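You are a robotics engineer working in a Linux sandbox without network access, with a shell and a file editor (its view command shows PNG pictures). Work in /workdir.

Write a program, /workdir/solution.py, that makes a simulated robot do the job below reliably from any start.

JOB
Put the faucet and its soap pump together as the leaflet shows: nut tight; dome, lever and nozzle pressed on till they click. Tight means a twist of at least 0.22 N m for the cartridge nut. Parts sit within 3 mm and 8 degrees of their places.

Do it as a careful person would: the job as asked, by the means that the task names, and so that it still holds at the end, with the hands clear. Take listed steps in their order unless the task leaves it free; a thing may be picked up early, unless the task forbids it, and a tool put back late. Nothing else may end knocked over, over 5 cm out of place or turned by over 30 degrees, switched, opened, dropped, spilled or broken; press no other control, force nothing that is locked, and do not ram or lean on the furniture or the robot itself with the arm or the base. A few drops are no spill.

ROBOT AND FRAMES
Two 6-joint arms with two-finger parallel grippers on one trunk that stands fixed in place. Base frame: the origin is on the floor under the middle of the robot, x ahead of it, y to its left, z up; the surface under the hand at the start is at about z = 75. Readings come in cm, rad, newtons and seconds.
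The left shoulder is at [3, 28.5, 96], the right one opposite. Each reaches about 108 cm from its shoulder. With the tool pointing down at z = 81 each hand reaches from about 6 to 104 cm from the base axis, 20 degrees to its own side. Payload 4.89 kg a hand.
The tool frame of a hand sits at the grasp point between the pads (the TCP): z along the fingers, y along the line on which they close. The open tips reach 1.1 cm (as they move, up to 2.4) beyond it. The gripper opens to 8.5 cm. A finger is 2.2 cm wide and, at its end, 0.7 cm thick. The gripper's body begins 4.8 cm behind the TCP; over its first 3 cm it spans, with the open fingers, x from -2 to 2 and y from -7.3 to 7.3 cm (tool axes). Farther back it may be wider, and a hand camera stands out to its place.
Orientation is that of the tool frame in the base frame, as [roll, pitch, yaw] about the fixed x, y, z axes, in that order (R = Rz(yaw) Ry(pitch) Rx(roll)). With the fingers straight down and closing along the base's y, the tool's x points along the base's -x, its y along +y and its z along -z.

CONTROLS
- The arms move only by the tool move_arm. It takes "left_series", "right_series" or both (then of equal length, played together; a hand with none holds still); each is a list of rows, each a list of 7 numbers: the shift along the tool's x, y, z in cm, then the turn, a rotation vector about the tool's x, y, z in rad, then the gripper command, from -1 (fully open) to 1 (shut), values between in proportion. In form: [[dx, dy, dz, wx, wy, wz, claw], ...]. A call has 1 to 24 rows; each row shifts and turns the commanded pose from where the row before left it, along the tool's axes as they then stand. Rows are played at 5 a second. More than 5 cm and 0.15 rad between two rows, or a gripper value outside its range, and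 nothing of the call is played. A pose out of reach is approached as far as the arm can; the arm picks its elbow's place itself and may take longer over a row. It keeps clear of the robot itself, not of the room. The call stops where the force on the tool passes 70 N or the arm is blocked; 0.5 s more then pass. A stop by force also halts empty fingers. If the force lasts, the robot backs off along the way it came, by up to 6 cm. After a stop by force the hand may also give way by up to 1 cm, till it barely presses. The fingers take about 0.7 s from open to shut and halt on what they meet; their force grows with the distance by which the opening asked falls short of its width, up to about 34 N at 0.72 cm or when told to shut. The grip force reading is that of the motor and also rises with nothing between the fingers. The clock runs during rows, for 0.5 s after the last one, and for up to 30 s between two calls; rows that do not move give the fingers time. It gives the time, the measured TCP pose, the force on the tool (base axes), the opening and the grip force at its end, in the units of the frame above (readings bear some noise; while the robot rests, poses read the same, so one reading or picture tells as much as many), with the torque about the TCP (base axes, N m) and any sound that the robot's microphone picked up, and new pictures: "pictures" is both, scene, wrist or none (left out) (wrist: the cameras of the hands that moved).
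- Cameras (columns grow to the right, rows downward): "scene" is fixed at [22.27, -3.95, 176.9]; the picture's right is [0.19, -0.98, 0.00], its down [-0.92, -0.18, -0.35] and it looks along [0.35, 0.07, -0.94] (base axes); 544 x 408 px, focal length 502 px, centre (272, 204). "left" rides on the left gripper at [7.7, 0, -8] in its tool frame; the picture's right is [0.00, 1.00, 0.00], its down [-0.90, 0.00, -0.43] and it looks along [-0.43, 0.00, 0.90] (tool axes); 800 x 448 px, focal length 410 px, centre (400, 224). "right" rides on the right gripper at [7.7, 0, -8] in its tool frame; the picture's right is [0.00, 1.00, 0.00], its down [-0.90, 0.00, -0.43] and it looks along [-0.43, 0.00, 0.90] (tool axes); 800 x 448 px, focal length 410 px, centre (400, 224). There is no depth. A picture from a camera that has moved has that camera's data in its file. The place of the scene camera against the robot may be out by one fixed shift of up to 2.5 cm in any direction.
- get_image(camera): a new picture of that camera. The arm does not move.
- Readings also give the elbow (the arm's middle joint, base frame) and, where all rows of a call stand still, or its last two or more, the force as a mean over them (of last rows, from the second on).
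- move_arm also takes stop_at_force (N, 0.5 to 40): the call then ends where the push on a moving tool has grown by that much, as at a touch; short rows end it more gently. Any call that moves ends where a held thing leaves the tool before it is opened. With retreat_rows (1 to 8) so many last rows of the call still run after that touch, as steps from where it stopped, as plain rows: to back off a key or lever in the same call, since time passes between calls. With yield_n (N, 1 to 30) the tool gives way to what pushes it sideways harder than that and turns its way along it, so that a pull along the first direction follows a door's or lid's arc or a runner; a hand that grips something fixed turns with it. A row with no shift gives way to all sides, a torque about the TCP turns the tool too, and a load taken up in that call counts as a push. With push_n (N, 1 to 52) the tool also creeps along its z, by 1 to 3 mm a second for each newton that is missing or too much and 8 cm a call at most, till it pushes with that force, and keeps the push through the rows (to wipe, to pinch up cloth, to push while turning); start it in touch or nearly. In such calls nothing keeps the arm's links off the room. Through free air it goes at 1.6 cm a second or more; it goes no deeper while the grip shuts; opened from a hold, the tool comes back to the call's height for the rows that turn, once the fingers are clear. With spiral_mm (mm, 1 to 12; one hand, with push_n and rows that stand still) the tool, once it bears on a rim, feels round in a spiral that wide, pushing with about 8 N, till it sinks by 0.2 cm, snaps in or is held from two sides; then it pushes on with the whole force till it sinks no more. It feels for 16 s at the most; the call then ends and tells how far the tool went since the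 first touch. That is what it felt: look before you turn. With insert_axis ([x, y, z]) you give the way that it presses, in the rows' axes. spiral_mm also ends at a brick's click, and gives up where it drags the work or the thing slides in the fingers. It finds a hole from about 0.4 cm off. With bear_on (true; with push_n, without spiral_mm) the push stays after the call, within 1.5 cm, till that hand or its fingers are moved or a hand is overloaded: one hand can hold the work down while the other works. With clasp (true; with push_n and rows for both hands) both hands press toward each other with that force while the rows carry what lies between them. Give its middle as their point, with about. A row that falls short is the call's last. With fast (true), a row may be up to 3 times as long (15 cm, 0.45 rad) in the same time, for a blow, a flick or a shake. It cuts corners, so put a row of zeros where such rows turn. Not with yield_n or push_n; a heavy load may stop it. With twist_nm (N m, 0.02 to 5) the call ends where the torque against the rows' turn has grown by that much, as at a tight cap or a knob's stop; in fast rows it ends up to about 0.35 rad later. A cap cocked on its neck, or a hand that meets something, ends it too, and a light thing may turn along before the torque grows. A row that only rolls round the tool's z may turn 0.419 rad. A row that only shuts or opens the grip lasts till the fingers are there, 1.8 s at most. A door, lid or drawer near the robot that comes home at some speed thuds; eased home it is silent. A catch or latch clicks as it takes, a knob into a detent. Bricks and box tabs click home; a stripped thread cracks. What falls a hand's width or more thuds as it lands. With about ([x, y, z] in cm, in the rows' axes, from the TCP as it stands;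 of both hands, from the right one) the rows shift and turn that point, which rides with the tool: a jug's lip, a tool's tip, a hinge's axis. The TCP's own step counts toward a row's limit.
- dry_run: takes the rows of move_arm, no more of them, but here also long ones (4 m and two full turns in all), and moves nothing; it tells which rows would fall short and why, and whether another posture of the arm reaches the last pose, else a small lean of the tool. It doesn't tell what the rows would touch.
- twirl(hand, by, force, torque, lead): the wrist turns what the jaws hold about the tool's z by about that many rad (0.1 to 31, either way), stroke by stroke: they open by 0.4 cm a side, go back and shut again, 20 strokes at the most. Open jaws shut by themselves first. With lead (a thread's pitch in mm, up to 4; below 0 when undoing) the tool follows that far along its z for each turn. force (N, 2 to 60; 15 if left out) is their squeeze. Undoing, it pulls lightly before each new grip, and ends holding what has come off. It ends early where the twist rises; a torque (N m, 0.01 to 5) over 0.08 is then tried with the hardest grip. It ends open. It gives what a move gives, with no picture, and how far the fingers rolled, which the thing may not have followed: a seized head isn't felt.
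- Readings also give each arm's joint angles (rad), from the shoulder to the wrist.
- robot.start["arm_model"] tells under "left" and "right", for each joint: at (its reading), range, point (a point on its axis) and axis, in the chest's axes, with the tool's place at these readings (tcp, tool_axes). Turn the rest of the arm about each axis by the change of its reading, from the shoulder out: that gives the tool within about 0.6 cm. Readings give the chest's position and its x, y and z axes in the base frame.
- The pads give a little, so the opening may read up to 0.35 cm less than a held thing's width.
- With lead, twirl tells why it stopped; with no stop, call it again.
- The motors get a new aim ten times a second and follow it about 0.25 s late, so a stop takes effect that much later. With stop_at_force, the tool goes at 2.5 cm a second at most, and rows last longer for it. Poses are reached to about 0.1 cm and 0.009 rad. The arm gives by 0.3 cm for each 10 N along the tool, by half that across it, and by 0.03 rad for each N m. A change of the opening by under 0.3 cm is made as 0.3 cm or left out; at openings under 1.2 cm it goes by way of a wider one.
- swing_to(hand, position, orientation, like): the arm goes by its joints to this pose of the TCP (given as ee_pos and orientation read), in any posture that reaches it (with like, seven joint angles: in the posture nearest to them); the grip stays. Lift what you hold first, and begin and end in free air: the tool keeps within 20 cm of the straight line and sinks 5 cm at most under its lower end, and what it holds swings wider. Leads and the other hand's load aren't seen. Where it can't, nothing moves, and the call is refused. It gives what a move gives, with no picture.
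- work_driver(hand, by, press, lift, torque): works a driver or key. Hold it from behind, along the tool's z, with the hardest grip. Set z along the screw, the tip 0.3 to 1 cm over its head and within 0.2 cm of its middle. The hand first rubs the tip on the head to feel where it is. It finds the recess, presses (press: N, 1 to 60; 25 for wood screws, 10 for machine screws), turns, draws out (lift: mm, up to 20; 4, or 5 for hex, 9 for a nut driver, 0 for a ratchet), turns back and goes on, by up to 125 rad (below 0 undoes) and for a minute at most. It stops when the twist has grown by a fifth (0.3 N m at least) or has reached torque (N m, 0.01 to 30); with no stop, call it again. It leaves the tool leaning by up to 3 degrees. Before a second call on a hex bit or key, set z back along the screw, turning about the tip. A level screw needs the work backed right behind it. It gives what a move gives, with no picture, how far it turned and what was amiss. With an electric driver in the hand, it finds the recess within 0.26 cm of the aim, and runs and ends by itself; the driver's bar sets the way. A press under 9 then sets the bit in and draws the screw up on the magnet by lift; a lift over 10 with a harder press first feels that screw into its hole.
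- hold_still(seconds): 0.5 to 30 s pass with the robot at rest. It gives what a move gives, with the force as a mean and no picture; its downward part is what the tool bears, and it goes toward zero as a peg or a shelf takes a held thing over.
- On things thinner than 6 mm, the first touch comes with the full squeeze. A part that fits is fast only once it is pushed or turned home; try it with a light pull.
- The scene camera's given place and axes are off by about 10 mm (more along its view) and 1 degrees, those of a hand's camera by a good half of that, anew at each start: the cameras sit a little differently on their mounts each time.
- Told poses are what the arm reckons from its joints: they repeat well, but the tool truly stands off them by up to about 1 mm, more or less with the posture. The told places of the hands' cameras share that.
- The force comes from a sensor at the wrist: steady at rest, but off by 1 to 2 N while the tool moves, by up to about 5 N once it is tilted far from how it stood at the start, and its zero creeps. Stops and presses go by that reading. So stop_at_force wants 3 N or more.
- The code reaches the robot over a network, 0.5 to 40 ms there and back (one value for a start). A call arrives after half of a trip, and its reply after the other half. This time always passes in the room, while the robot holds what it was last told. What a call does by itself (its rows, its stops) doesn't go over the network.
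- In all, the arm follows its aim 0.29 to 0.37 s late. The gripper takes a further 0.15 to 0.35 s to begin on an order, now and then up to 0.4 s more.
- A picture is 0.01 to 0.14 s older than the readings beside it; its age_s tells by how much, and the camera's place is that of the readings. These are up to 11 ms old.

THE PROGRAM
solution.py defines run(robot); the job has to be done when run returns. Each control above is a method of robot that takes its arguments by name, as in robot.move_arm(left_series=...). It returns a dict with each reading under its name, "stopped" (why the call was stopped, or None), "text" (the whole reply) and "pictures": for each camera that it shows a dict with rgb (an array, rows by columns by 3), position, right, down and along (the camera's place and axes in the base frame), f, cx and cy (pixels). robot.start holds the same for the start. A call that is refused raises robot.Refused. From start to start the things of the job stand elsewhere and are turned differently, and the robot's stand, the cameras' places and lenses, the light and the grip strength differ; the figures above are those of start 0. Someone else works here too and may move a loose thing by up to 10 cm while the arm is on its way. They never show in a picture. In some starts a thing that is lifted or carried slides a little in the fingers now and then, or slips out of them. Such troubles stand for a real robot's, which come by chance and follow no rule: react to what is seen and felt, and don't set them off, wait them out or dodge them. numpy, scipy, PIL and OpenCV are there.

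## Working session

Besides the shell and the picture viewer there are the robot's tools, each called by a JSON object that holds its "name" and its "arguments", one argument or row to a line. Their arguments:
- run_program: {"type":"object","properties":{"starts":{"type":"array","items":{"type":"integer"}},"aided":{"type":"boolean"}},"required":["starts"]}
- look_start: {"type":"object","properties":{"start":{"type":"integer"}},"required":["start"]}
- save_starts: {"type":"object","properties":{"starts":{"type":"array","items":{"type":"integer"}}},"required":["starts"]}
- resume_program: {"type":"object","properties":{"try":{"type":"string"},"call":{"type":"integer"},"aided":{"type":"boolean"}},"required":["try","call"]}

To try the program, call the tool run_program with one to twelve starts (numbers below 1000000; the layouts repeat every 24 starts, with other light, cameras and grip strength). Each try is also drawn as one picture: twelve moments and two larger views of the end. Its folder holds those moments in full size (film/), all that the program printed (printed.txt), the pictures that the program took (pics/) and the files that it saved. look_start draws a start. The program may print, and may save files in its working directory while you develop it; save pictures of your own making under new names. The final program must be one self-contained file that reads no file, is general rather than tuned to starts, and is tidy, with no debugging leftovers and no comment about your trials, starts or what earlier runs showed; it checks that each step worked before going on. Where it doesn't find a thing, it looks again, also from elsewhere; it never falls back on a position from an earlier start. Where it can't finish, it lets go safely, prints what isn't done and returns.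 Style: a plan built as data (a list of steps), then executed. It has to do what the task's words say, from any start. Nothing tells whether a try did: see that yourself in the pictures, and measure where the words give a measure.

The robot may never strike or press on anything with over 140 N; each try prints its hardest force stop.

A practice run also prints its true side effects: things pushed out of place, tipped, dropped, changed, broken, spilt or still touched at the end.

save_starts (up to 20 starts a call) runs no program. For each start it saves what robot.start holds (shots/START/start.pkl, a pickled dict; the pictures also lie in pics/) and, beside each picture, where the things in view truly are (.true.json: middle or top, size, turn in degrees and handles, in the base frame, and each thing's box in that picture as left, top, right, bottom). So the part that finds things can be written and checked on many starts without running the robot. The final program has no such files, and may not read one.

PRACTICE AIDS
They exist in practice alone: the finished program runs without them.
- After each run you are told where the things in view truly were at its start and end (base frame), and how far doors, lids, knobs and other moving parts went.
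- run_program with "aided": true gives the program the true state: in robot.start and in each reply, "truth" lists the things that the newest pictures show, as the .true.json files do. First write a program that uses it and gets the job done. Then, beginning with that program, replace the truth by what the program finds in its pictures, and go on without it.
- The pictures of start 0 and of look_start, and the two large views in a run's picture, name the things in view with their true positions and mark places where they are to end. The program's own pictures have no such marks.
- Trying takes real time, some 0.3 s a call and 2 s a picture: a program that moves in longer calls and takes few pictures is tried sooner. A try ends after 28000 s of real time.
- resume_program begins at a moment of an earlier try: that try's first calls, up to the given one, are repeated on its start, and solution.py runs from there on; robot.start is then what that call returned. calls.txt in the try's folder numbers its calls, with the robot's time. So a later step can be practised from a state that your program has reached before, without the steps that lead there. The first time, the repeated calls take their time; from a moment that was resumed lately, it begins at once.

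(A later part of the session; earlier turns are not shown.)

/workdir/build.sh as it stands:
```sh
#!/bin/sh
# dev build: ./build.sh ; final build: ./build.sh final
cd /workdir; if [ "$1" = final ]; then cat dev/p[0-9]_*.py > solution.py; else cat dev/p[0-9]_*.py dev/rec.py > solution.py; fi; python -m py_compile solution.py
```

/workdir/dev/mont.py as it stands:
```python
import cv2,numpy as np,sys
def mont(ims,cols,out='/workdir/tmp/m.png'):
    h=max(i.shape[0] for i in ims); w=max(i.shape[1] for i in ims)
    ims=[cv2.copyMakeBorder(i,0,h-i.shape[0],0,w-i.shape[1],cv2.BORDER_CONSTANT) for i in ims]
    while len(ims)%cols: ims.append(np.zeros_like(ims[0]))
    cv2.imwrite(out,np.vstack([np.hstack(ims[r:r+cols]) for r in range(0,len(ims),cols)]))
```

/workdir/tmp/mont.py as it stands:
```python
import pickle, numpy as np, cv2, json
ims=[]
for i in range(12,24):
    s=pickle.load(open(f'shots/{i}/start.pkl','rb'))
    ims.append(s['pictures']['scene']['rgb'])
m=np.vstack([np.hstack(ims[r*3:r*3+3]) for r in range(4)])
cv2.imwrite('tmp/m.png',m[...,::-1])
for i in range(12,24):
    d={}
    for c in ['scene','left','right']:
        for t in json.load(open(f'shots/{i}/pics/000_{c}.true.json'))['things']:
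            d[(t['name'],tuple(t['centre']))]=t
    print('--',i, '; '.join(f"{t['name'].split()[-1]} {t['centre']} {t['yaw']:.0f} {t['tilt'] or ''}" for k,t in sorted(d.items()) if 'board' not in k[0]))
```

{"name": "resume_program", "arguments": {
  "try": "044_start5",
  "call": 203
}}

```text
start 5: the program ran to its end; ended at 1451 s after 298 calls; force stops 0; side effects: none; picture: runs/046_start5/film.png
truly, at the start (base frame, cm): bearing ring middle [50.7, -3.9, 75.4], turned -140.0 degrees; bearing ring middle [42.3, 11.9, 75.4], turned 104.0 degrees; swivel spout middle [73.1, 10.9, 77.9], turned -174.0 degrees; faucet cartridge middle [52.2, 5.4, 78.2], turned 1.0 degrees; soap pump middle [48.0, 37.4, 77.9], turned -179.0 degrees; cartridge nut middle [86.9, -32.2, 75.9], turned 74.0 degrees; dome cover middle [52.0, -19.3, 76.3], turned 168.0 degrees; faucet lever middle [65.2, -19.3, 76.9], turned -86.0 degrees; pump nozzle middle [49.0, 16.1, 76.2], turned 169.0 degrees; kick board clip middle [63.8, -35.5, 75.7], turned -90.0 degrees; kick board clip middle [50.8, -35.5, 75.7], turned -90.0 degrees; oak kick board middle [58.0, -44.9, 80.4], turned -180.0 degrees; spout rest middle [61.0, 25.5, 77.5], turned -90.0 degrees; board rest middle [58.0, -44.2, 76.3], turned 180.0 degrees; pump block middle [67.0, 35.5, 76.0], turned -90.0 degrees; faucet leaflet middle [89.2, 7.8, 88.3], turned -88.0 degrees
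truly, at the end (base frame, cm): bearing ring middle [72.3, -11.5, 75.4], turned -141.0 degrees; bearing ring middle [42.3, 11.9, 75.4], turned 104.0 degrees; swivel spout middle [73.1, 10.9, 77.9], turned -174.0 degrees; faucet cartridge middle [78.3, -23.6, 78.2], turned -31.0 degrees; soap pump middle [61.5, -2.4, 83.1], turned 170.0 degrees; cartridge nut middle [86.9, -32.2, 75.9], turned 74.0 degrees; dome cover middle [52.0, -19.3, 76.3], turned 168.0 degrees; faucet lever middle [65.2, -19.3, 76.9], turned -86.0 degrees; pump nozzle middle [59.2, -2.5, 85.8], turned -88.0 degrees; oak kick board middle [58.0, -44.9, 80.4], turned -180.0 degrees; board rest middle [58.0, -44.2, 76.3], turned 180.0 degrees; kick board clip middle [50.8, -35.5, 75.7], turned -90.0 degrees; kick board clip middle [63.8, -35.5, 75.7], turned -90.0 degrees; pump block middle [67.0, 35.5, 76.0], turned -90.0 degrees; cabinet floor panel middle [58.0, -65.5, 76.9], turned -90.0 degrees; spout rest middle [61.0, 25.5, 77.5], turned -90.0 degrees
The faucet and its soap pump are assembled.
```

```bash
cd /workdir && ./build.sh final && md5sum solution.py && wc -l solution.py && awk 'length>120' solution.py | wc -l && grep -n "open(\|pickle\|truth\|sleep\|print(" solution.py; (python -m pyflakes solution.py 2>&1 || true) | head; sed -n 1,32p solution.py; grep -n "#" solution.py | grep -v "# ---" | cut -c1-150; cp solution.py dev/final_047.py; mkdir -p dev/bak047; cp dev/p[0-9]_*.py dev/bak047/
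```

```text
18e2d0dfac77045eedf8240a673a93d2  solution.py
2088 solution.py
0
2037:                print(f"Trying again at '{step.title}': {trouble}.")
2080:            print(f"Stopped because {trouble}. Not done: {'; '.join(left.title for left in PLAN[index:])}.")
2083:        print("The faucet and its soap pump are assembled.")
python3.13: No module named pyflakes
"""Assembles the kitchen faucet and its soap pump as the leaflet shows.

Lengths are in cm, angles in rad; a pose is a 4 x 4 matrix in the base frame. Parts are found and
measured by matching the edges of simple solid models against pictures of the hand cameras.
"""
import contextlib
import copy
import functools
import itertools
from dataclasses import dataclass, field
from typing import Callable

import cv2
import numpy as np
from scipy import ndimage
from scipy.spatial import ConvexHull, cKDTree
from scipy.spatial.transform import Rotation

# ------------------------------------------------------------------------------------ geometry

X, Y, Z = np.eye(3)
TABLE = 75.0


def shift(x=0.0, y=0.0, z=0.0):
    pose = np.eye(4)
    pose[:3, 3] = x, y, z
    return pose


def turn(axis, angle=1.0):
    pose = np.eye(4)
246:# Each part has its origin under the middle of its round body, z up as assembled and x to the front.
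253:NEXT_WORKPLACE = shift(-17.75, 74, -7)      # the foot of its leaflet, in the deck's frame
329:    reach: float            # how far the fingertips go beyond the frame's origin
330:    sides: int = 0          # how many flats it has, one facing the frame's y axis; 0 if it is round
338:    keyed: bool = False     # whether it has a front
340:    slant: float = 0.53     # how far the fingers may slant against its axis while it is fitted
341:    sag: float = 0.0        # how far it may slide down between the pads and still be held
448:        gain = 220 / (light + 60) * (1 + 2.5 * ramp(light, 205, 235))   # edges fade in shade and in glare
590:    undecided = [0.5] * (3 - sum(map(len, tints)))      # stands in for a top face that is hidden
739:        self.load = None        # the held thing, in the tool frame
957:        self.loose = {}         # thing: kind
959:        self.outline = None     # the bench's corners in the deck's frame
1135:STEEPEST = 1.0          # how far the fingers may slant from the vertical
1136:NEARLY_LEVEL = 1.25     # and how far to get under the deck
1146:    hold: np.ndarray        # the tool's pose in the thing's frame
1148:    goals: Callable         # for a hold and its width, the pairs of cost and pose that would do, cheapest first
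1149:    fitting: bool           # whether the goals are the thing's place in the assembly
1230:        self.tried = []         # the tool poses of earlier grasps; a new try differs from them
1589:LIFT = 3.0              # high enough that a part which slips falls free of the fingers
1597:        self.grasp = None       # the grasp under way
1598:        self.spot = None        # where the work was last
1770:TIGHT = 0.33            # N m
1771:SNAP = 24, 38           # N
2047:    seat: np.ndarray = None     # where the part ends, in the deck's frame
2048:    mouth: float = 0.0          # its height over the deck where its close fit begins
2049:    clear: float = 0.0          # its height over the deck where it passes over all that is in place
2050:    rest: float = 0.25          # how far above its seat it may come to bear
2051:    depth: float = -0.3         # how far above its seat the hand stops if it does not bear
2052:    straddle: float = 0.0       # the opening with which the fingertips press on its top
2053:    slant: float = 0.0          # how far they slant for that, to keep the palm off the body
```

{"name": "run_program", "arguments": {
  "starts": [1058,1061,1065,1067,1070,1077]
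}}

```text
start 1058: the program ran to its end; ended at 1043 s after 370 calls; force stops 0; side effects: none; picture: runs/047_start1058/film.png
truly, at the start (base frame, cm): bearing ring middle [82.4, 7.3, 75.4], turned 26.0 degrees; bearing ring middle [93.3, 24.4, 75.4], turned -3.0 degrees; swivel spout middle [86.9, 5.4, 77.9], turned 139.0 degrees; faucet cartridge middle [77.6, 29.6, 78.2], turned 85.0 degrees; soap pump middle [65.7, 0.2, 77.9], turned -133.0 degrees; cartridge nut middle [85.5, 28.8, 75.9], turned 57.0 degrees; dome cover middle [63.7, 23.6, 76.3], turned -22.0 degrees; faucet lever middle [73.8, 38.4, 76.9], turned 108.0 degrees; pump nozzle middle [80.4, -21.0, 76.2], turned 160.0 degrees; faucet leaflet middle [45.2, 0.1, 88.3], turned 91.0 degrees; pump block middle [68.0, -20.5, 76.0], turned 90.0 degrees; spout rest middle [74.0, -10.5, 77.5], turned 90.0 degrees
truly, at the end (base frame, cm): bearing ring middle [73.5, 6.5, 83.2], turned -27.0 degrees; swivel spout middle [80.9, 6.5, 87.6], turned 90.0 degrees; soap pump middle [73.6, 17.5, 83.1], turned -110.0 degrees; dome cover middle [73.5, 6.5, 90.4], turned -16.0 degrees; faucet lever middle [76.6, 6.6, 94.0], turned 90.0 degrees; pump nozzle middle [75.8, 17.5, 85.8], turned 90.0 degrees; kick board clip middle [71.2, 50.5, 75.7], turned 90.0 degrees; oak kick board middle [77.0, 59.9, 80.4], turned 0.0 degrees; plinth leaflet middle [46.1, 80.5, 88.3], turned 90.0 degrees
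Trying again at 'lower bearing ring over the body': the bearing ring is no longer between the fingers.
Trying again at 'make room for the spout': the part slipped out of the fingers.
Trying again at 'make room for the spout': the part slipped out of the fingers.
Trying again at 'upper bearing ring over the body': the part slipped out of the fingers.
The faucet and its soap pump are assembled.

start 1061: the program ran to its end; ended at 771 s after 280 calls; force stops 0; side effects: none; picture: runs/047_start1061/film.png
truly, at the start (base frame, cm): bearing ring middle [50.7, -3.9, 75.4], turned -140.0 degrees; bearing ring middle [42.3, 11.9, 75.4], turned 104.0 degrees; swivel spout middle [73.1, 10.9, 77.9], turned -174.0 degrees; faucet cartridge middle [52.2, 5.4, 78.2], turned 1.0 degrees; soap pump middle [48.0, 37.4, 77.9], turned -179.0 degrees; cartridge nut middle [86.9, -32.2, 75.9], turned 74.0 degrees; dome cover middle [52.0, -19.3, 76.3], turned 168.0 degrees; faucet lever middle [65.2, -19.3, 76.9], turned -86.0 degrees; pump nozzle middle [49.0, 16.1, 76.2], turned 169.0 degrees; spout rest middle [61.0, 25.5, 77.5], turned -90.0 degrees; kick board clip middle [50.8, -35.5, 75.7], turned -90.0 degrees; oak kick board middle [58.0, -44.9, 80.4], turned -180.0 degrees; kick board clip middle [63.8, -35.5, 75.7], turned -90.0 degrees; pump block middle [67.0, 35.5, 76.0], turned -90.0 degrees; board rest middle [58.0, -44.2, 76.3], turned 180.0 degrees
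truly, at the end (base frame, cm): bearing ring middle [61.5, 8.5, 88.7], turned -139.0 degrees; bearing ring middle [61.5, 8.5, 83.2], turned 106.0 degrees; swivel spout middle [54.1, 8.4, 87.6], turned -89.0 degrees; soap pump middle [61.5, -2.5, 83.1], turned 178.0 degrees; dome cover middle [61.5, 8.5, 90.4], turned -160.0 degrees; faucet lever middle [58.4, 8.5, 94.0], turned -89.0 degrees; pump nozzle middle [59.2, -2.6, 85.8], turned -88.0 degrees; oak kick board middle [58.0, -44.9, 80.4], turned -180.0 degrees; board rest middle [58.0, -44.2, 76.3], turned 180.0 degrees; kick board clip middle [50.8, -35.5, 75.7], turned -90.0 degrees; kick board clip middle [63.8, -35.5, 75.7], turned -90.0 degrees; pump block middle [67.0, 35.5, 76.0], turned -90.0 degrees; cabinet floor panel middle [58.0, -65.5, 76.9], turned -90.0 degrees; spout rest middle [61.0, 25.5, 77.5], turned -90.0 degrees
The faucet and its soap pump are assembled.

start 1065: the program ran to its end; ended at 822 s after 291 calls; force stops 0; side effects: none; picture: runs/047_start1065/film.png
truly, at the start (base frame, cm): bearing ring middle [63.3, 5.8, 75.4], turned 120.0 degrees; bearing ring middle [81.8, 7.3, 75.4], turned 48.0 degrees; swivel spout middle [81.8, -15.5, 78.6], turned 123.0 degrees; faucet cartridge middle [95.2, -3.8, 78.2], turned -18.0 degrees; soap pump middle [79.3, -30.2, 77.9], turned -136.0 degrees; cartridge nut middle [81.7, 33.0, 75.9], turned -120.0 degrees; dome cover middle [63.6, 29.1, 76.3], turned -66.0 degrees; faucet lever middle [75.1, 20.7, 76.9], turned 80.0 degrees; pump nozzle middle [65.6, -9.0, 76.2], turned 59.0 degrees; faucet leaflet middle [45.3, -1.6, 88.3], turned 90.0 degrees; pump block middle [68.0, -30.5, 76.0], turned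 90.0 degrees; spout rest middle [74.4, -20.6, 77.5], turned 95.0 degrees; kick board clip middle [71.2, 40.5, 75.7], turned 90.0 degrees; oak kick board middle [77.0, 49.9, 80.4], turned 0.0 degrees; kick board clip middle [84.2, 40.5, 75.7], turned 90.0 degrees
truly, at the end (base frame, cm): bearing ring middle [73.5, -3.5, 83.2], turned 119.0 degrees; swivel spout middle [80.8, -3.4, 87.7], turned 91.0 degrees; soap pump middle [73.5, 7.4, 83.1], turned -101.0 degrees; dome cover middle [73.5, -3.5, 90.4], turned -91.0 degrees; faucet lever middle [76.6, -3.6, 94.0], turned 90.0 degrees; pump nozzle middle [75.8, 7.4, 85.8], turned 90.0 degrees; plinth leaflet middle [46.1, 70.5, 88.3], turned 90.0 degrees; oak kick board middle [77.0, 49.9, 80.4], turned 0.0 degrees; kick board clip middle [71.2, 40.5, 75.7], turned 90.0 degrees; pump block middle [68.0, -30.5, 76.0], turned 90.0 degrees; board rest middle [77.0, 49.2, 76.3], turned 0.0 degrees
Trying again at 'cartridge nut screwed tight': the cartridge nut is no longer between the fingers.
The faucet and its soap pump are assembled.

start 1067: the program ran to its end; ended at 646 s after 243 calls; force stops 0; side effects: none; picture: runs/047_start1067/film.png
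truly, at the start (base frame, cm): bearing ring middle [44.2, 4.3, 75.4], turned -88.0 degrees; bearing ring middle [49.3, -18.0, 75.4], turned 45.0 degrees; swivel spout middle [52.0, 21.1, 78.6], turned 91.0 degrees; faucet cartridge middle [36.8, -16.2, 78.2], turned -58.0 degrees; soap pump middle [68.3, 34.4, 77.9], turned 40.0 degrees; cartridge nut middle [64.0, -17.1, 75.9], turned 115.0 degrees; dome cover middle [59.6, -26.9, 76.3], turned -148.0 degrees; faucet lever middle [46.6, -4.8, 76.9], turned 104.0 degrees; pump nozzle middle [41.8, 29.1, 76.2], turned -168.0 degrees; faucet leaflet middle [83.3, 1.7, 88.3], turned -92.0 degrees; spout rest middle [47.2, 18.7, 77.5], turned -95.0 degrees; pump block middle [62.0, 30.5, 76.0], turned -90.0 degrees; kick board clip middle [58.8, -40.5, 75.7], turned -90.0 degrees
truly, at the end (base frame, cm): bearing ring middle [56.5, 3.5, 83.2], turned -92.0 degrees; bearing ring middle [56.5, 3.5, 88.7], turned 75.0 degrees; swivel spout middle [49.1, 3.7, 87.6], turned -91.0 degrees; soap pump middle [56.5, -7.5, 83.1], turned 40.0 degrees; dome cover middle [56.5, 3.5, 90.4], turned -120.0 degrees; faucet lever middle [53.3, 3.6, 94.1], turned -91.0 degrees; pump nozzle middle [54.3, -7.6, 85.8], turned -86.0 degrees; oak kick board middle [53.0, -49.9, 80.4], turned -180.0 degrees; board rest middle [53.0, -49.2, 76.3], turned 180.0 degrees; kick board clip middle [45.8, -40.5, 75.7], turned -90.0 degrees; kick board clip middle [58.8, -40.5, 75.7], turned -90.0 degrees; pump block middle [62.0, 30.5, 76.0], turned -90.0 degrees; cabinet floor panel middle [53.0, -70.5, 76.9], turned -90.0 degrees; spout rest middle [47.2, 18.7, 77.5], turned -95.0 degrees
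The faucet and its soap pump are assembled.

start 1070: the program ran to its end; ended at 667 s after 241 calls; force stops 0; side effects: none; picture: runs/047_start1070/film.png
truly, at the start (base frame, cm): bearing ring middle [51.7, -10.8, 75.4], turned -7.0 degrees; bearing ring middle [71.6, -24.2, 75.4], turned 165.0 degrees; swivel spout middle [51.2, 6.1, 77.9], turned 21.0 degrees; faucet cartridge middle [64.0, -18.5, 78.2], turned 55.0 degrees; soap pump middle [75.7, 16.0, 77.9], turned 47.0 degrees; cartridge nut middle [83.8, -31.2, 75.9], turned -33.0 degrees; dome cover middle [54.0, -22.2, 76.3], turned 147.0 degrees; faucet lever middle [76.5, -12.1, 76.9], turned -121.0 degrees; pump nozzle middle [56.1, 37.5, 76.2], turned 73.0 degrees; spout rest middle [66.0, 25.5, 77.5], turned -90.0 degrees; pump block middle [72.0, 35.5, 76.0], turned -90.0 degrees; kick board clip middle [55.8, -35.5, 75.7], turned -90.0 degrees
truly, at the end (base frame, cm): bearing ring middle [66.5, 8.5, 83.2], turned -6.0 degrees; bearing ring middle [66.5, 8.5, 88.7], turned -166.0 degrees; swivel spout middle [59.1, 8.4, 87.6], turned -89.0 degrees; soap pump middle [66.6, -2.5, 83.1], turned 43.0 degrees; dome cover middle [66.5, 8.5, 90.4], turned 179.0 degrees; faucet lever middle [63.4, 8.4, 94.0], turned -90.0 degrees; pump nozzle middle [64.3, -2.5, 85.8], turned -89.0 degrees; oak kick board middle [63.0, -44.9, 80.4], turned -180.0 degrees; kick board clip middle [55.8, -35.5, 75.7], turned -90.0 degrees; board rest middle [63.0, -44.2, 76.3], turned 180.0 degrees; kick board clip middle [68.8, -35.5, 75.7], turned -90.0 degrees; cabinet floor panel middle [63.0, -65.5, 76.9], turned -90.0 degrees; pump block middle [72.0, 35.5, 76.0], turned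 -90.0 degrees; spout rest middle [66.0, 25.5, 77.5], turned -90.0 degrees
The faucet and its soap pump are assembled.

start 1077: the program ran to its end; ended at 767 s after 285 calls; force stops 0; side effects: none; picture: runs/047_start1077/film.png
truly, at the start (base frame, cm): bearing ring middle [54.6, -19.2, 75.4], turned -40.0 degrees; bearing ring middle [58.3, -40.7, 75.4], turned -121.0 degrees; swivel spout middle [68.3, 7.1, 78.3], turned -118.0 degrees; faucet cartridge middle [55.8, -7.5, 78.2], turned 99.0 degrees; soap pump middle [62.7, 23.3, 77.9], turned 111.0 degrees; cartridge nut middle [65.4, -30.0, 75.9], turned 41.0 degrees; dome cover middle [75.1, -28.1, 76.3], turned -59.0 degrees; faucet lever middle [92.6, -38.0, 76.9], turned -155.0 degrees; pump nozzle middle [48.5, -0.5, 76.2], turned -6.0 degrees; kick board clip middle [55.8, -50.5, 75.7], turned -90.0 degrees; kick board clip middle [68.8, -50.5, 75.7], turned -90.0 degrees; spout rest middle [67.3, 10.0, 77.5], turned -89.0 degrees; pump block middle [72.0, 20.5, 76.0], turned -90.0 degrees; oak kick board middle [63.0, -59.9, 80.4], turned -180.0 degrees; board rest middle [63.0, -59.2, 76.3], turned -180.0 degrees; faucet leaflet middle [94.0, -8.5, 88.3], turned -95.0 degrees
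truly, at the end (base frame, cm): bearing ring middle [66.5, -6.5, 88.7], turned -41.0 degrees; bearing ring middle [66.6, -6.5, 83.2], turned -92.0 degrees; swivel spout middle [59.1, -6.3, 87.6], turned -91.0 degrees; soap pump middle [66.5, -17.4, 83.1], turned 106.0 degrees; dome cover middle [66.5, -6.5, 90.4], turned -60.0 degrees; faucet lever middle [63.3, -6.5, 94.0], turned -91.0 degrees; pump nozzle middle [64.2, -17.4, 85.8], turned -92.0 degrees; oak kick board middle [63.0, -59.9, 80.4], turned -180.0 degrees; kick board clip middle [55.8, -50.5, 75.7], turned -90.0 degrees; board rest middle [63.0, -59.2, 76.3], turned -180.0 degrees; kick board clip middle [68.8, -50.5, 75.7], turned -90.0 degrees
Trying again at 'dome pressed on': the dome is not where it was.
The faucet and its soap pump are assembled.
```

```bash
cd /workdir && md5sum solution.py dev/final_047.py && ls runs | tail -8 && ls runs/047_start1058 runs/047_start1058/film && cat runs/047_start1058/printed.txt | cut -c1-200 | head -20
```

```text
18e2d0dfac77045eedf8240a673a93d2  solution.py
18e2d0dfac77045eedf8240a673a93d2  dev/final_047.py
045_start5
046_start5
047_start1058
047_start1061
047_start1065
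047_start1067
047_start1070
047_start1077
runs/047_start1058:
calls.txt
film
film.png
pics
printed.txt
solution.py

runs/047_start1058/film:
00_0s.png
01_32s.png
02_56s.png
03_88s.png
04_150s.png
05_194s.png
06_286s.png
07_408s.png
08_508s.png
09_638s.png
10_859s.png
11_1043s.png
Trying again at 'lower bearing ring over the body': the bearing ring is no longer between the fingers.
Trying again at 'make room for the spout': the part slipped out of the fingers.
Trying again at 'make room for the spout': the part slipped out of the fingers.
Trying again at 'upper bearing ring over the body': the part slipped out of the fingers.
The faucet and its soap pump are assembled.
```

View /workdir/runs/047_start1058/film.png

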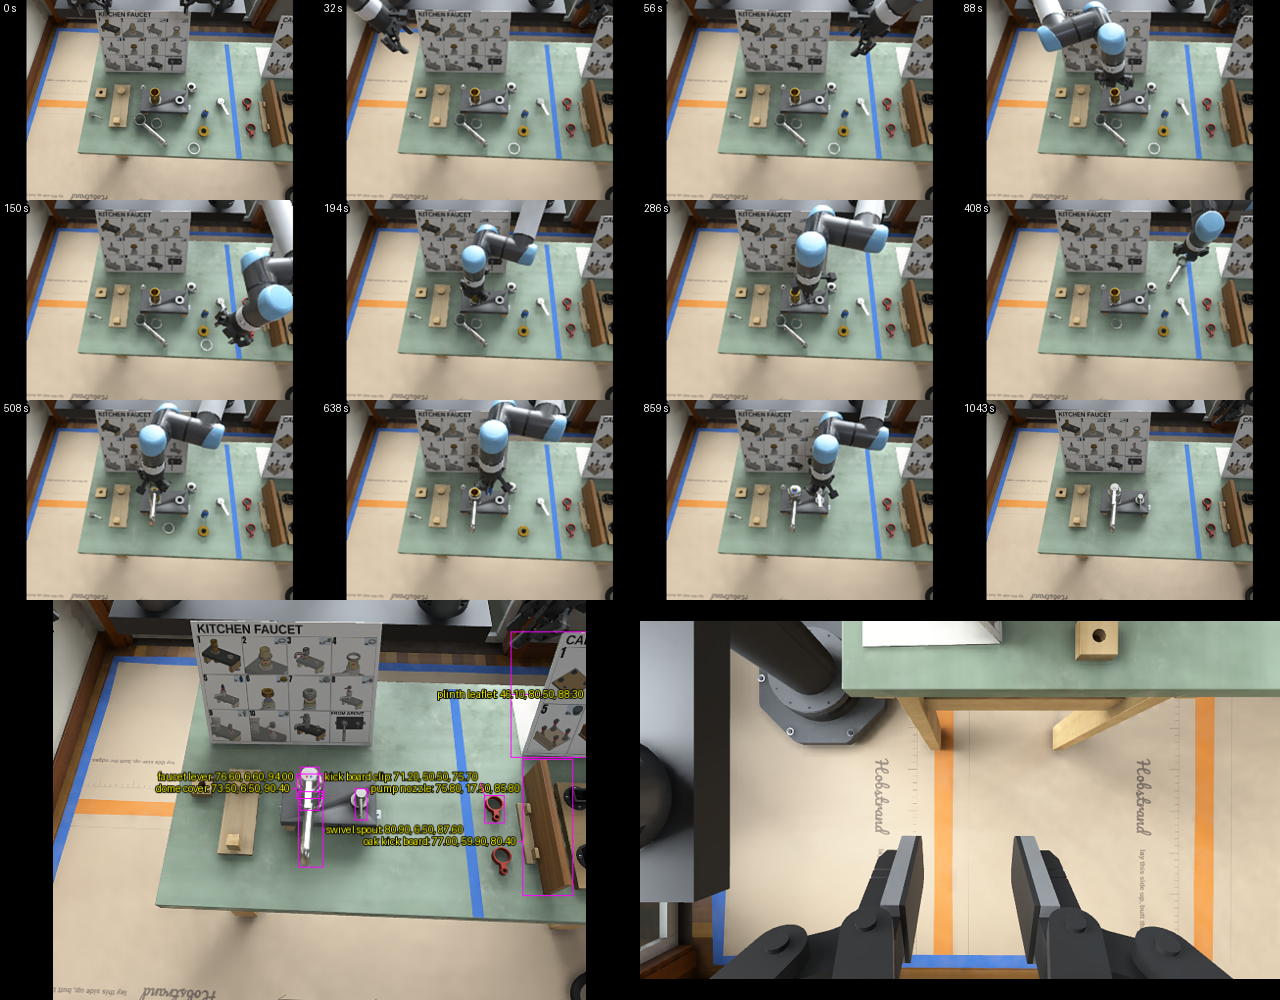

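{"name": "run_program", "arguments": {
  "starts": [1063,1068,1072,1074,1079,1083]
}}

```text
start 1063: the program ran to its end; ended at 770 s after 284 calls; force stops 0; side effects: none; picture: runs/048_start1063/film.png
truly, at the start (base frame, cm): bearing ring middle [62.0, -2.1, 75.4], turned 142.0 degrees; bearing ring middle [64.1, -25.0, 75.4], turned -138.0 degrees; swivel spout middle [63.0, 1.0, 77.9], turned 7.0 degrees; faucet cartridge middle [54.7, -21.2, 78.2], turned 11.0 degrees; soap pump middle [66.6, 32.9, 77.9], turned -111.0 degrees; cartridge nut middle [79.2, -16.5, 75.9], turned -73.0 degrees; dome cover middle [83.3, 5.8, 76.3], turned 121.0 degrees; faucet lever middle [89.2, -28.4, 76.9], turned -35.0 degrees; pump nozzle middle [53.0, 15.4, 76.2], turned -12.0 degrees; spout rest middle [71.0, 20.5, 77.5], turned -90.0 degrees; pump block middle [77.0, 30.5, 76.0], turned -90.0 degrees; kick board clip middle [60.8, -40.5, 75.7], turned -90.0 degrees
truly, at the end (base frame, cm): bearing ring middle [71.5, 3.5, 88.7], turned 112.0 degrees; bearing ring middle [71.5, 3.5, 83.2], turned -109.0 degrees; swivel spout middle [64.1, 3.6, 87.6], turned -91.0 degrees; soap pump middle [71.5, -7.5, 83.1], turned -112.0 degrees; dome cover middle [71.5, 3.5, 90.4], turned 120.0 degrees; faucet lever middle [68.3, 3.5, 94.0], turned -89.0 degrees; pump nozzle middle [69.2, -7.4, 85.8], turned -92.0 degrees; oak kick board middle [68.0, -49.9, 80.4], turned -180.0 degrees; kick board clip middle [60.8, -40.5, 75.7], turned -90.0 degrees; board rest middle [68.0, -49.2, 76.3], turned 180.0 degrees; kick board clip middle [73.8, -40.5, 75.7], turned -90.0 degrees
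The faucet and its soap pump are assembled.

start 1068: the program ran to its end; ended at 671 s after 245 calls; force stops 0; side effects: none; picture: runs/048_start1068/film.png
truly, at the start (base frame, cm): bearing ring middle [43.0, 11.4, 75.4], turned -64.0 degrees; bearing ring middle [37.6, -18.3, 75.4], turned -161.0 degrees; swivel spout middle [51.3, 21.5, 80.4], turned -89.0 degrees; faucet cartridge middle [44.7, -9.0, 78.2], turned 66.0 degrees; soap pump middle [60.0, 14.2, 77.9], turned 111.0 degrees; cartridge nut middle [42.4, -27.0, 75.9], turned 55.0 degrees; dome cover middle [46.3, 0.6, 76.3], turned -74.0 degrees; faucet lever middle [59.3, -27.4, 76.9], turned 18.0 degrees; pump nozzle middle [45.0, 31.1, 76.2], turned -127.0 degrees; spout rest middle [51.7, 21.6, 77.5], turned -89.0 degrees; faucet leaflet middle [84.1, -3.2, 88.3], turned -87.0 degrees; pump block middle [62.0, 30.5, 76.0], turned -90.0 degrees; kick board clip middle [58.8, -40.5, 75.7], turned -90.0 degrees
truly, at the end (base frame, cm): bearing ring middle [56.5, 3.5, 88.7], turned -65.0 degrees; bearing ring middle [56.5, 3.5, 83.2], turned -162.0 degrees; swivel spout middle [49.1, 3.5, 87.6], turned -90.0 degrees; soap pump middle [56.5, -7.6, 83.1], turned 162.0 degrees; dome cover middle [56.5, 3.5, 90.4], turned -76.0 degrees; faucet lever middle [53.4, 3.4, 94.0], turned -89.0 degrees; pump nozzle middle [54.2, -7.5, 85.8], turned -92.0 degrees; oak kick board middle [53.0, -49.9, 80.4], turned -180.0 degrees; board rest middle [53.0, -49.2, 76.3], turned 180.0 degrees; kick board clip middle [45.8, -40.5, 75.7], turned -90.0 degrees; kick board clip middle [58.8, -40.5, 75.7], turned -90.0 degrees; pump block middle [62.0, 30.5, 76.0], turned -90.0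 degrees; spout rest middle [51.7, 21.6, 77.5], turned -89.0 degrees; cabinet floor panel middle [53.0, -70.5, 76.9], turned -90.0 degrees
The faucet and its soap pump are assembled.

start 1072: the program ran to its end; ended at 877 s after 319 calls; force stops 0; side effects: none; picture: runs/048_start1072/film.png
truly, at the start (base frame, cm): bearing ring middle [62.8, -42.9, 75.4], turned -142.0 degrees; bearing ring middle [55.4, -7.7, 75.4], turned -155.0 degrees; swivel spout middle [66.0, 5.8, 80.4], turned -73.0 degrees; faucet cartridge middle [53.4, -40.8, 78.2], turned -94.0 degrees; soap pump middle [61.4, 16.8, 77.9], turned 61.0 degrees; cartridge nut middle [49.4, -34.5, 75.9], turned -21.0 degrees; dome cover middle [64.2, -27.5, 76.3], turned 59.0 degrees; faucet lever middle [74.1, -38.4, 76.9], turned -167.0 degrees; pump nozzle middle [48.7, -0.3, 76.2], turned -76.0 degrees; spout rest middle [66.3, 5.9, 77.5], turned -73.0 degrees; oak kick board middle [63.0, -59.9, 80.4], turned -180.0 degrees; pump block middle [72.0, 20.5, 76.0], turned -90.0 degrees; kick board clip middle [55.8, -50.5, 75.7], turned -90.0 degrees; kick board clip middle [68.8, -50.5, 75.7], turned -90.0 degrees; board rest middle [63.0, -59.2, 76.3], turned -180.0 degrees
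truly, at the end (base frame, cm): bearing ring middle [66.5, -6.5, 83.2], turned -110.0 degrees; bearing ring middle [66.5, -6.5, 88.7], turned 144.0 degrees; swivel spout middle [59.1, -6.5, 87.6], turned -90.0 degrees; soap pump middle [66.5, -17.4, 83.1], turned 57.0 degrees; dome cover middle [66.5, -6.5, 90.4], turned 59.0 degrees; faucet lever middle [63.4, -6.5, 94.0], turned -90.0 degrees; pump nozzle middle [64.2, -17.4, 85.8], turned -90.0 degrees; oak kick board middle [63.0, -59.9, 80.4], turned -180.0 degrees; kick board clip middle [55.8, -50.5, 75.7], turned -90.0 degrees; board rest middle [63.0, -59.2, 76.3], turned -180.0 degrees; kick board clip middle [68.8, -50.5, 75.7], turned -90.0 degrees
Trying again at 'spout over the body': the part slipped out of the fingers.
The faucet and its soap pump are assembled.

start 1074: the program ran to its end; ended at 694 s after 268 calls; force stops 0; side effects: none; picture: runs/048_start1074/film.png
truly, at the start (base frame, cm): bearing ring middle [56.0, -23.0, 75.4], turned -123.0 degrees; bearing ring middle [70.1, -21.4, 75.4], turned -172.0 degrees; swivel spout middle [64.4, 12.8, 80.4], turned -98.0 degrees; faucet cartridge middle [77.7, -43.5, 78.2], turned 54.0 degrees; soap pump middle [56.4, -5.1, 77.9], turned -139.0 degrees; cartridge nut middle [47.5, -7.0, 75.9], turned 41.0 degrees; dome cover middle [81.2, -31.6, 76.3], turned -166.0 degrees; faucet lever middle [69.8, -31.1, 76.9], turned 112.0 degrees; pump nozzle middle [49.0, 5.8, 76.2], turned 139.0 degrees; oak kick board middle [63.0, -54.9, 80.4], turned -180.0 degrees; kick board clip middle [68.8, -45.5, 75.7], turned -90.0 degrees; kick board clip middle [55.8, -45.5, 75.7], turned -90.0 degrees; board rest middle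 [63.0, -54.2, 76.3], turned 180.0 degrees; spout rest middle [66.8, 15.0, 77.5], turned -83.0 degrees; pump block middle [72.0, 25.5, 76.0], turned -90.0 degrees; cabinet floor panel middle [63.0, -75.5, 76.9], turned -90.0 degrees
truly, at the end (base frame, cm): bearing ring middle [66.5, -1.5, 83.2], turned -91.0 degrees; bearing ring middle [66.5, -1.5, 88.7], turned -172.0 degrees; swivel spout middle [59.1, -1.4, 87.6], turned -91.0 degrees; soap pump middle [66.5, -12.5, 83.1], turned -137.0 degrees; dome cover middle [66.5, -1.5, 90.4], turned -136.0 degrees; faucet lever middle [63.4, -1.5, 94.0], turned -91.0 degrees; pump nozzle middle [64.2, -12.5, 85.8], turned -90.0 degrees; oak kick board middle [63.0, -54.9, 80.4], turned -180.0 degrees; kick board clip middle [55.8, -45.5, 75.7], turned -90.0 degrees; board rest middle [63.0, -54.2, 76.3], turned 180.0 degrees; kick board clip middle [68.8, -45.5, 75.7], turned -90.0 degrees
The faucet and its soap pump are assembled.

start 1079: the program ran to its end; ended at 651 s after 238 calls; force stops 0; side effects: none; picture: runs/048_start1079/film.png
truly, at the start (base frame, cm): bearing ring middle [62.7, -30.2, 75.4], turned -105.0 degrees; bearing ring middle [45.1, -36.0, 75.4], turned -180.0 degrees; swivel spout middle [55.7, 7.6, 80.4], turned -66.0 degrees; faucet cartridge middle [72.8, -35.2, 78.2], turned -143.0 degrees; soap pump middle [61.8, 23.8, 77.9], turned -152.0 degrees; cartridge nut middle [47.8, -27.1, 75.9], turned 37.0 degrees; dome cover middle [65.7, -43.7, 76.3], turned 92.0 degrees; faucet lever middle [76.3, -44.9, 76.9], turned -24.0 degrees; pump nozzle middle [52.3, 20.9, 76.2], turned 136.0 degrees; pump block middle [63.4, 20.4, 76.0], turned -87.0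 degrees; spout rest middle [56.0, 7.7, 77.5], turned -66.0 degrees; faucet leaflet middle [83.5, -9.7, 88.3], turned -87.0 degrees
truly, at the end (base frame, cm): bearing ring middle [56.5, -6.5, 88.7], turned -105.0 degrees; bearing ring middle [56.6, -6.5, 83.2], turned -151.0 degrees; swivel spout middle [49.1, -6.4, 87.6], turned -91.0 degrees; soap pump middle [56.5, -17.6, 83.1], turned -162.0 degrees; dome cover middle [56.5, -6.5, 90.4], turned 122.0 degrees; faucet lever middle [53.4, -6.5, 94.0], turned -90.0 degrees; pump nozzle middle [54.2, -17.7, 85.8], turned -88.0 degrees; oak kick board middle [53.0, -59.9, 80.4], turned -180.0 degrees; kick board clip middle [45.8, -50.5, 75.7], turned -90.0 degrees; kick board clip middle [58.8, -50.5, 75.7], turned -90.0 degrees; board rest middle [53.0, -59.2, 76.3], turned 180.0 degrees; pump block middle [63.4, 20.4, 76.0], turned -87.0 degrees
The faucet and its soap pump are assembled.

start 1083: the program ran to its end; ended at 661 s after 249 calls; force stops 0; side effects: none; picture: runs/048_start1083/film.png
truly, at the start (base frame, cm): bearing ring middle [58.8, -30.5, 75.4], turned 115.0 degrees; bearing ring middle [59.0, -43.2, 75.4], turned 165.0 degrees; swivel spout middle [52.9, 10.3, 77.9], turned -70.0 degrees; faucet cartridge middle [76.5, -44.1, 78.2], turned -138.0 degrees; soap pump middle [75.2, -18.5, 77.9], turned -25.0 degrees; cartridge nut middle [67.0, -44.5, 75.9], turned 85.0 degrees; dome cover middle [53.5, -19.1, 76.3], turned 105.0 degrees; faucet lever middle [86.5, -48.2, 76.9], turned 28.0 degrees; pump nozzle middle [76.5, -8.8, 76.2], turned 173.0 degrees; kick board clip middle [55.8, -60.5, 75.7], turned -90.0 degrees; oak kick board middle [63.0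, -69.9, 80.4], turned -180.0 degrees; spout rest middle [66.0, 0.5, 77.5], turned -90.0 degrees
truly, at the end (base frame, cm): bearing ring middle [66.5, -16.5, 88.7], turned 114.0 degrees; bearing ring middle [66.5, -16.5, 83.2], turned -165.0 degrees; swivel spout middle [59.1, -16.5, 87.6], turned -90.0 degrees; faucet cartridge middle [66.3, -16.5, 90.2], turned -90.0 degrees; soap pump middle [66.5, -27.4, 83.1], turned -28.0 degrees; cartridge nut middle [66.5, -16.5, 90.1], turned 98.0 degrees; faucet lever middle [63.4, -16.6, 94.0], turned -89.0 degrees; pump nozzle middle [64.2, -27.5, 85.8], turned -88.0 degrees; kick board clip middle [55.8, -60.5, 75.7], turned -90.0 degrees; oak kick board middle [63.0, -69.9, 80.4], turned -180.0 degrees; kick board clip middle [68.8, -60.5, 75.7], turned -90.0 degrees; board rest middle [63.0, -69.2, 76.3], turned 180.0 degrees
Trying again at 'cartridge nut screwed tight': the cartridge nut is no longer between the fingers.
The faucet and its soap pump are assembled.
```

View /workdir/runs/048_start1083/film.png

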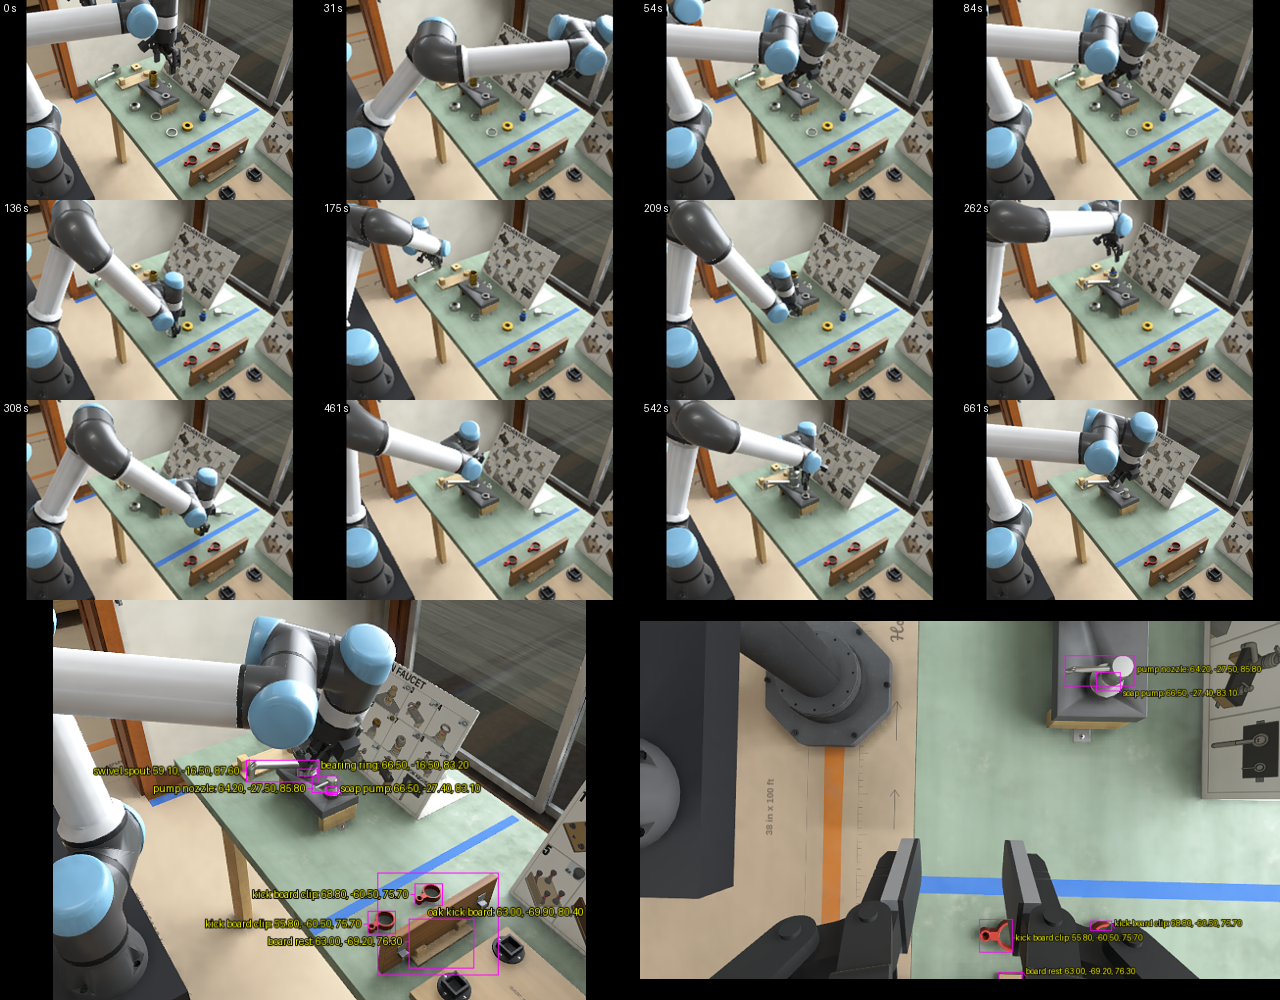

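```bash
cd /workdir && ls runs/048_start1083/pics | grep png | tail -14 && ls runs/048_start1083/film && tail -5 runs/048_start1083/calls.txt
```

```text
233_right.png
237_right.png
242_right.png
248_right.png
251_right.png
256_right.png
261_right.png
271_right.png
273_right.png
275_right.png
277_right.png
280_right.png
283_right.png
285_right.png
00_0s.png
01_31s.png
02_54s.png
03_84s.png
04_136s.png
05_175s.png
06_209s.png
07_262s.png
08_308s.png
09_461s.png
10_542s.png
11_661s.png
245 643.3 s get_image
246 647.7 s move_arm
247 647.7 s get_image
248 657.5 s move_arm
249 660.6 s move_arm
```

```bash
cd /workdir/dev && cat > t40.py <<'EOF'
import glob,cv2,numpy as np
from mont import mont
fs=sorted(glob.glob('/workdir/runs/048_start1083/pics/*.png'))[-3:]
mont([cv2.imread(f)[::-1,::-1][:,120:680].copy() for f in fs],3,'/workdir/tmp/m.png')
ims=[]
for d in sorted(glob.glob('/workdir/runs/04[78]_start*')):
    f=sorted(glob.glob(d+'/pics/*.png'))[-1]
    im=cv2.resize(cv2.imread(f)[::-1,::-1][:,130:670],None,fx=.72,fy=.72,interpolation=cv2.INTER_AREA)
    cv2.putText(im,d.split('start')[1],(5,20),0,.6,(0,255,255),2); ims.append(im)
mont(ims,4,'/workdir/tmp/m2.png')
EOF
python t40.py
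```

```text
(no output)
```

View /workdir/tmp/m.png

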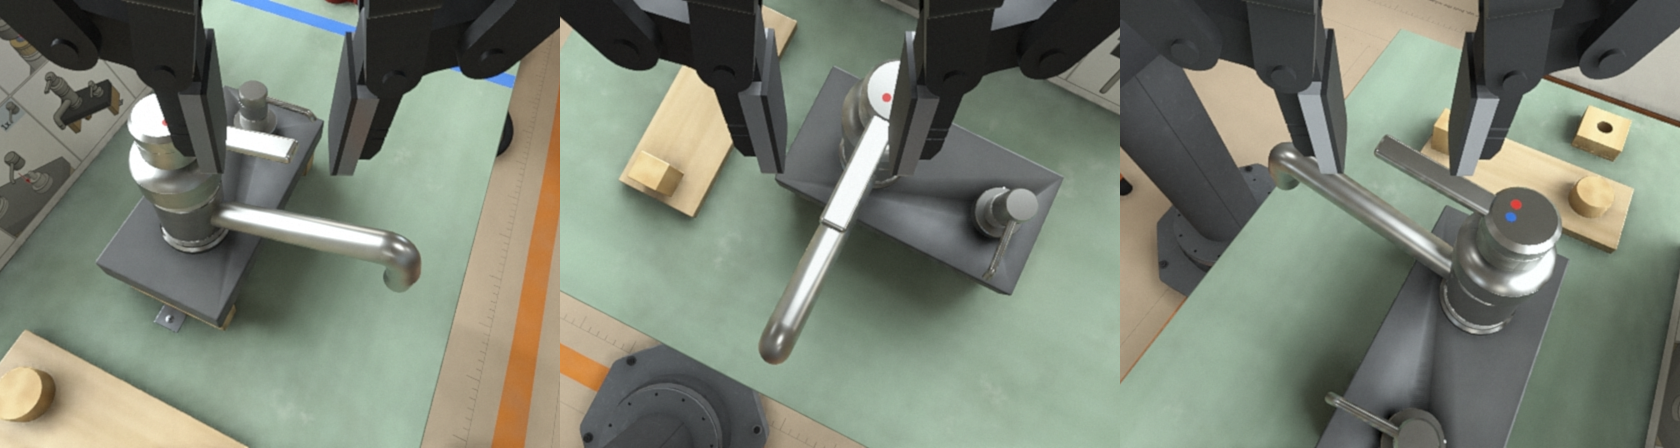

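View /workdir/tmp/m2.png

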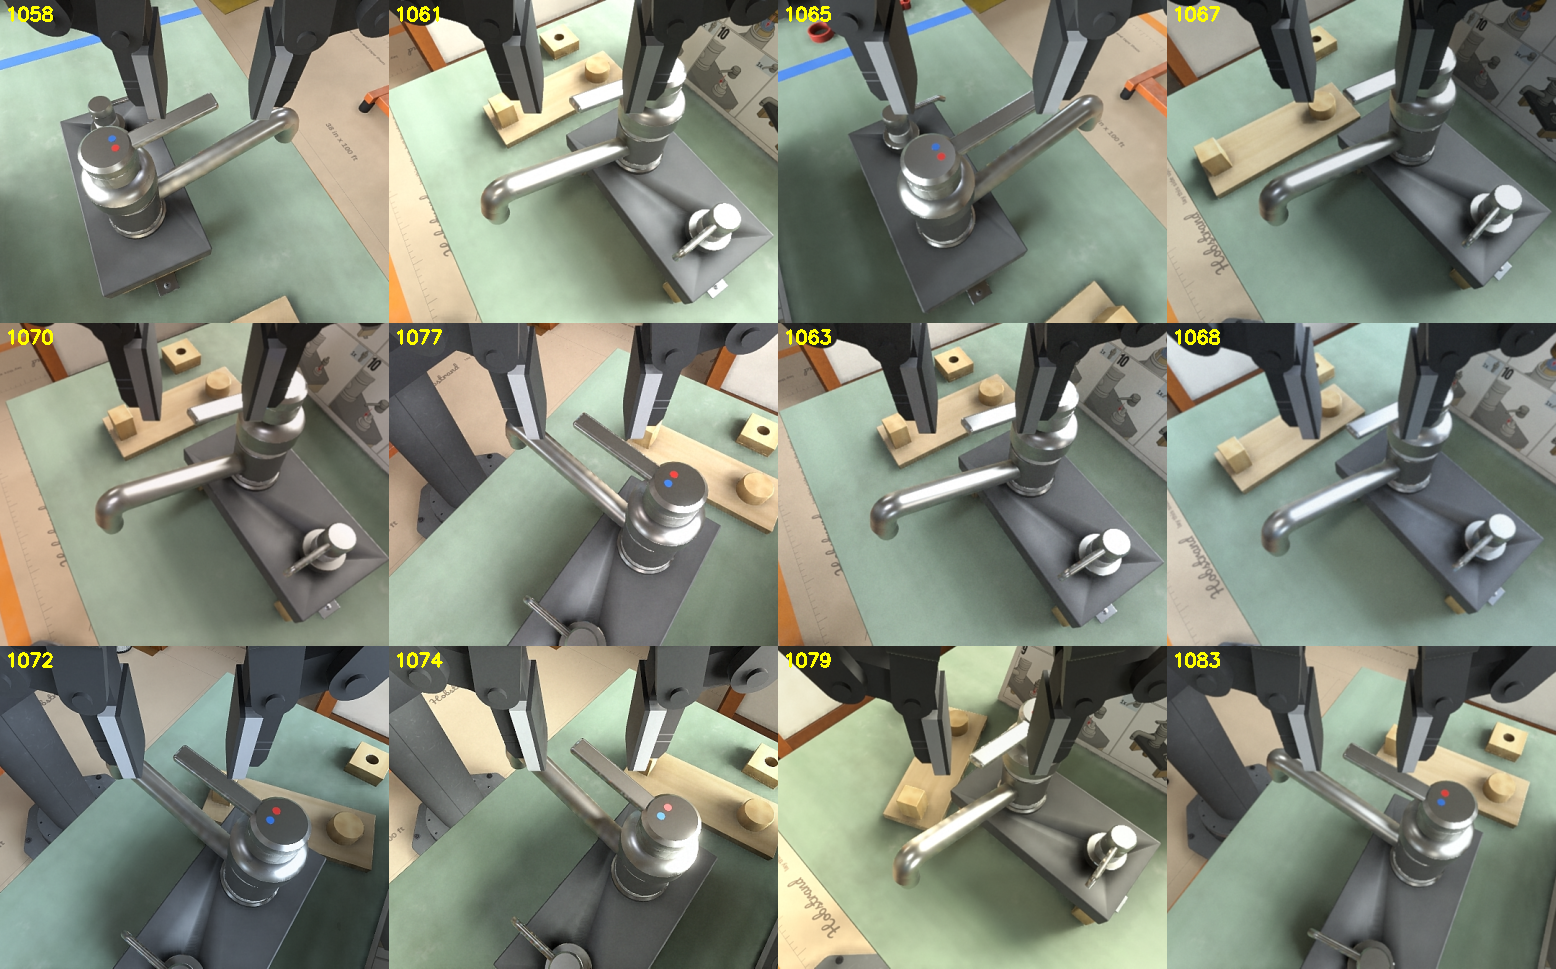

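```bash
cd /workdir && md5sum solution.py runs/04[78]_start*/solution.py | cut -c1-32 | sort | uniq -c && cat runs/04[78]_start*/printed.txt | sed "s/Trying again at '[^']*': //" | sort | uniq -c
```

```text
     13 18e2d0dfac77045eedf8240a673a93d2
     12 The faucet and its soap pump are assembled.
      1 the bearing ring is no longer between the fingers.
      2 the cartridge nut is no longer between the fingers.
      1 the dome is not where it was.
      4 the part slipped out of the fingers.
```

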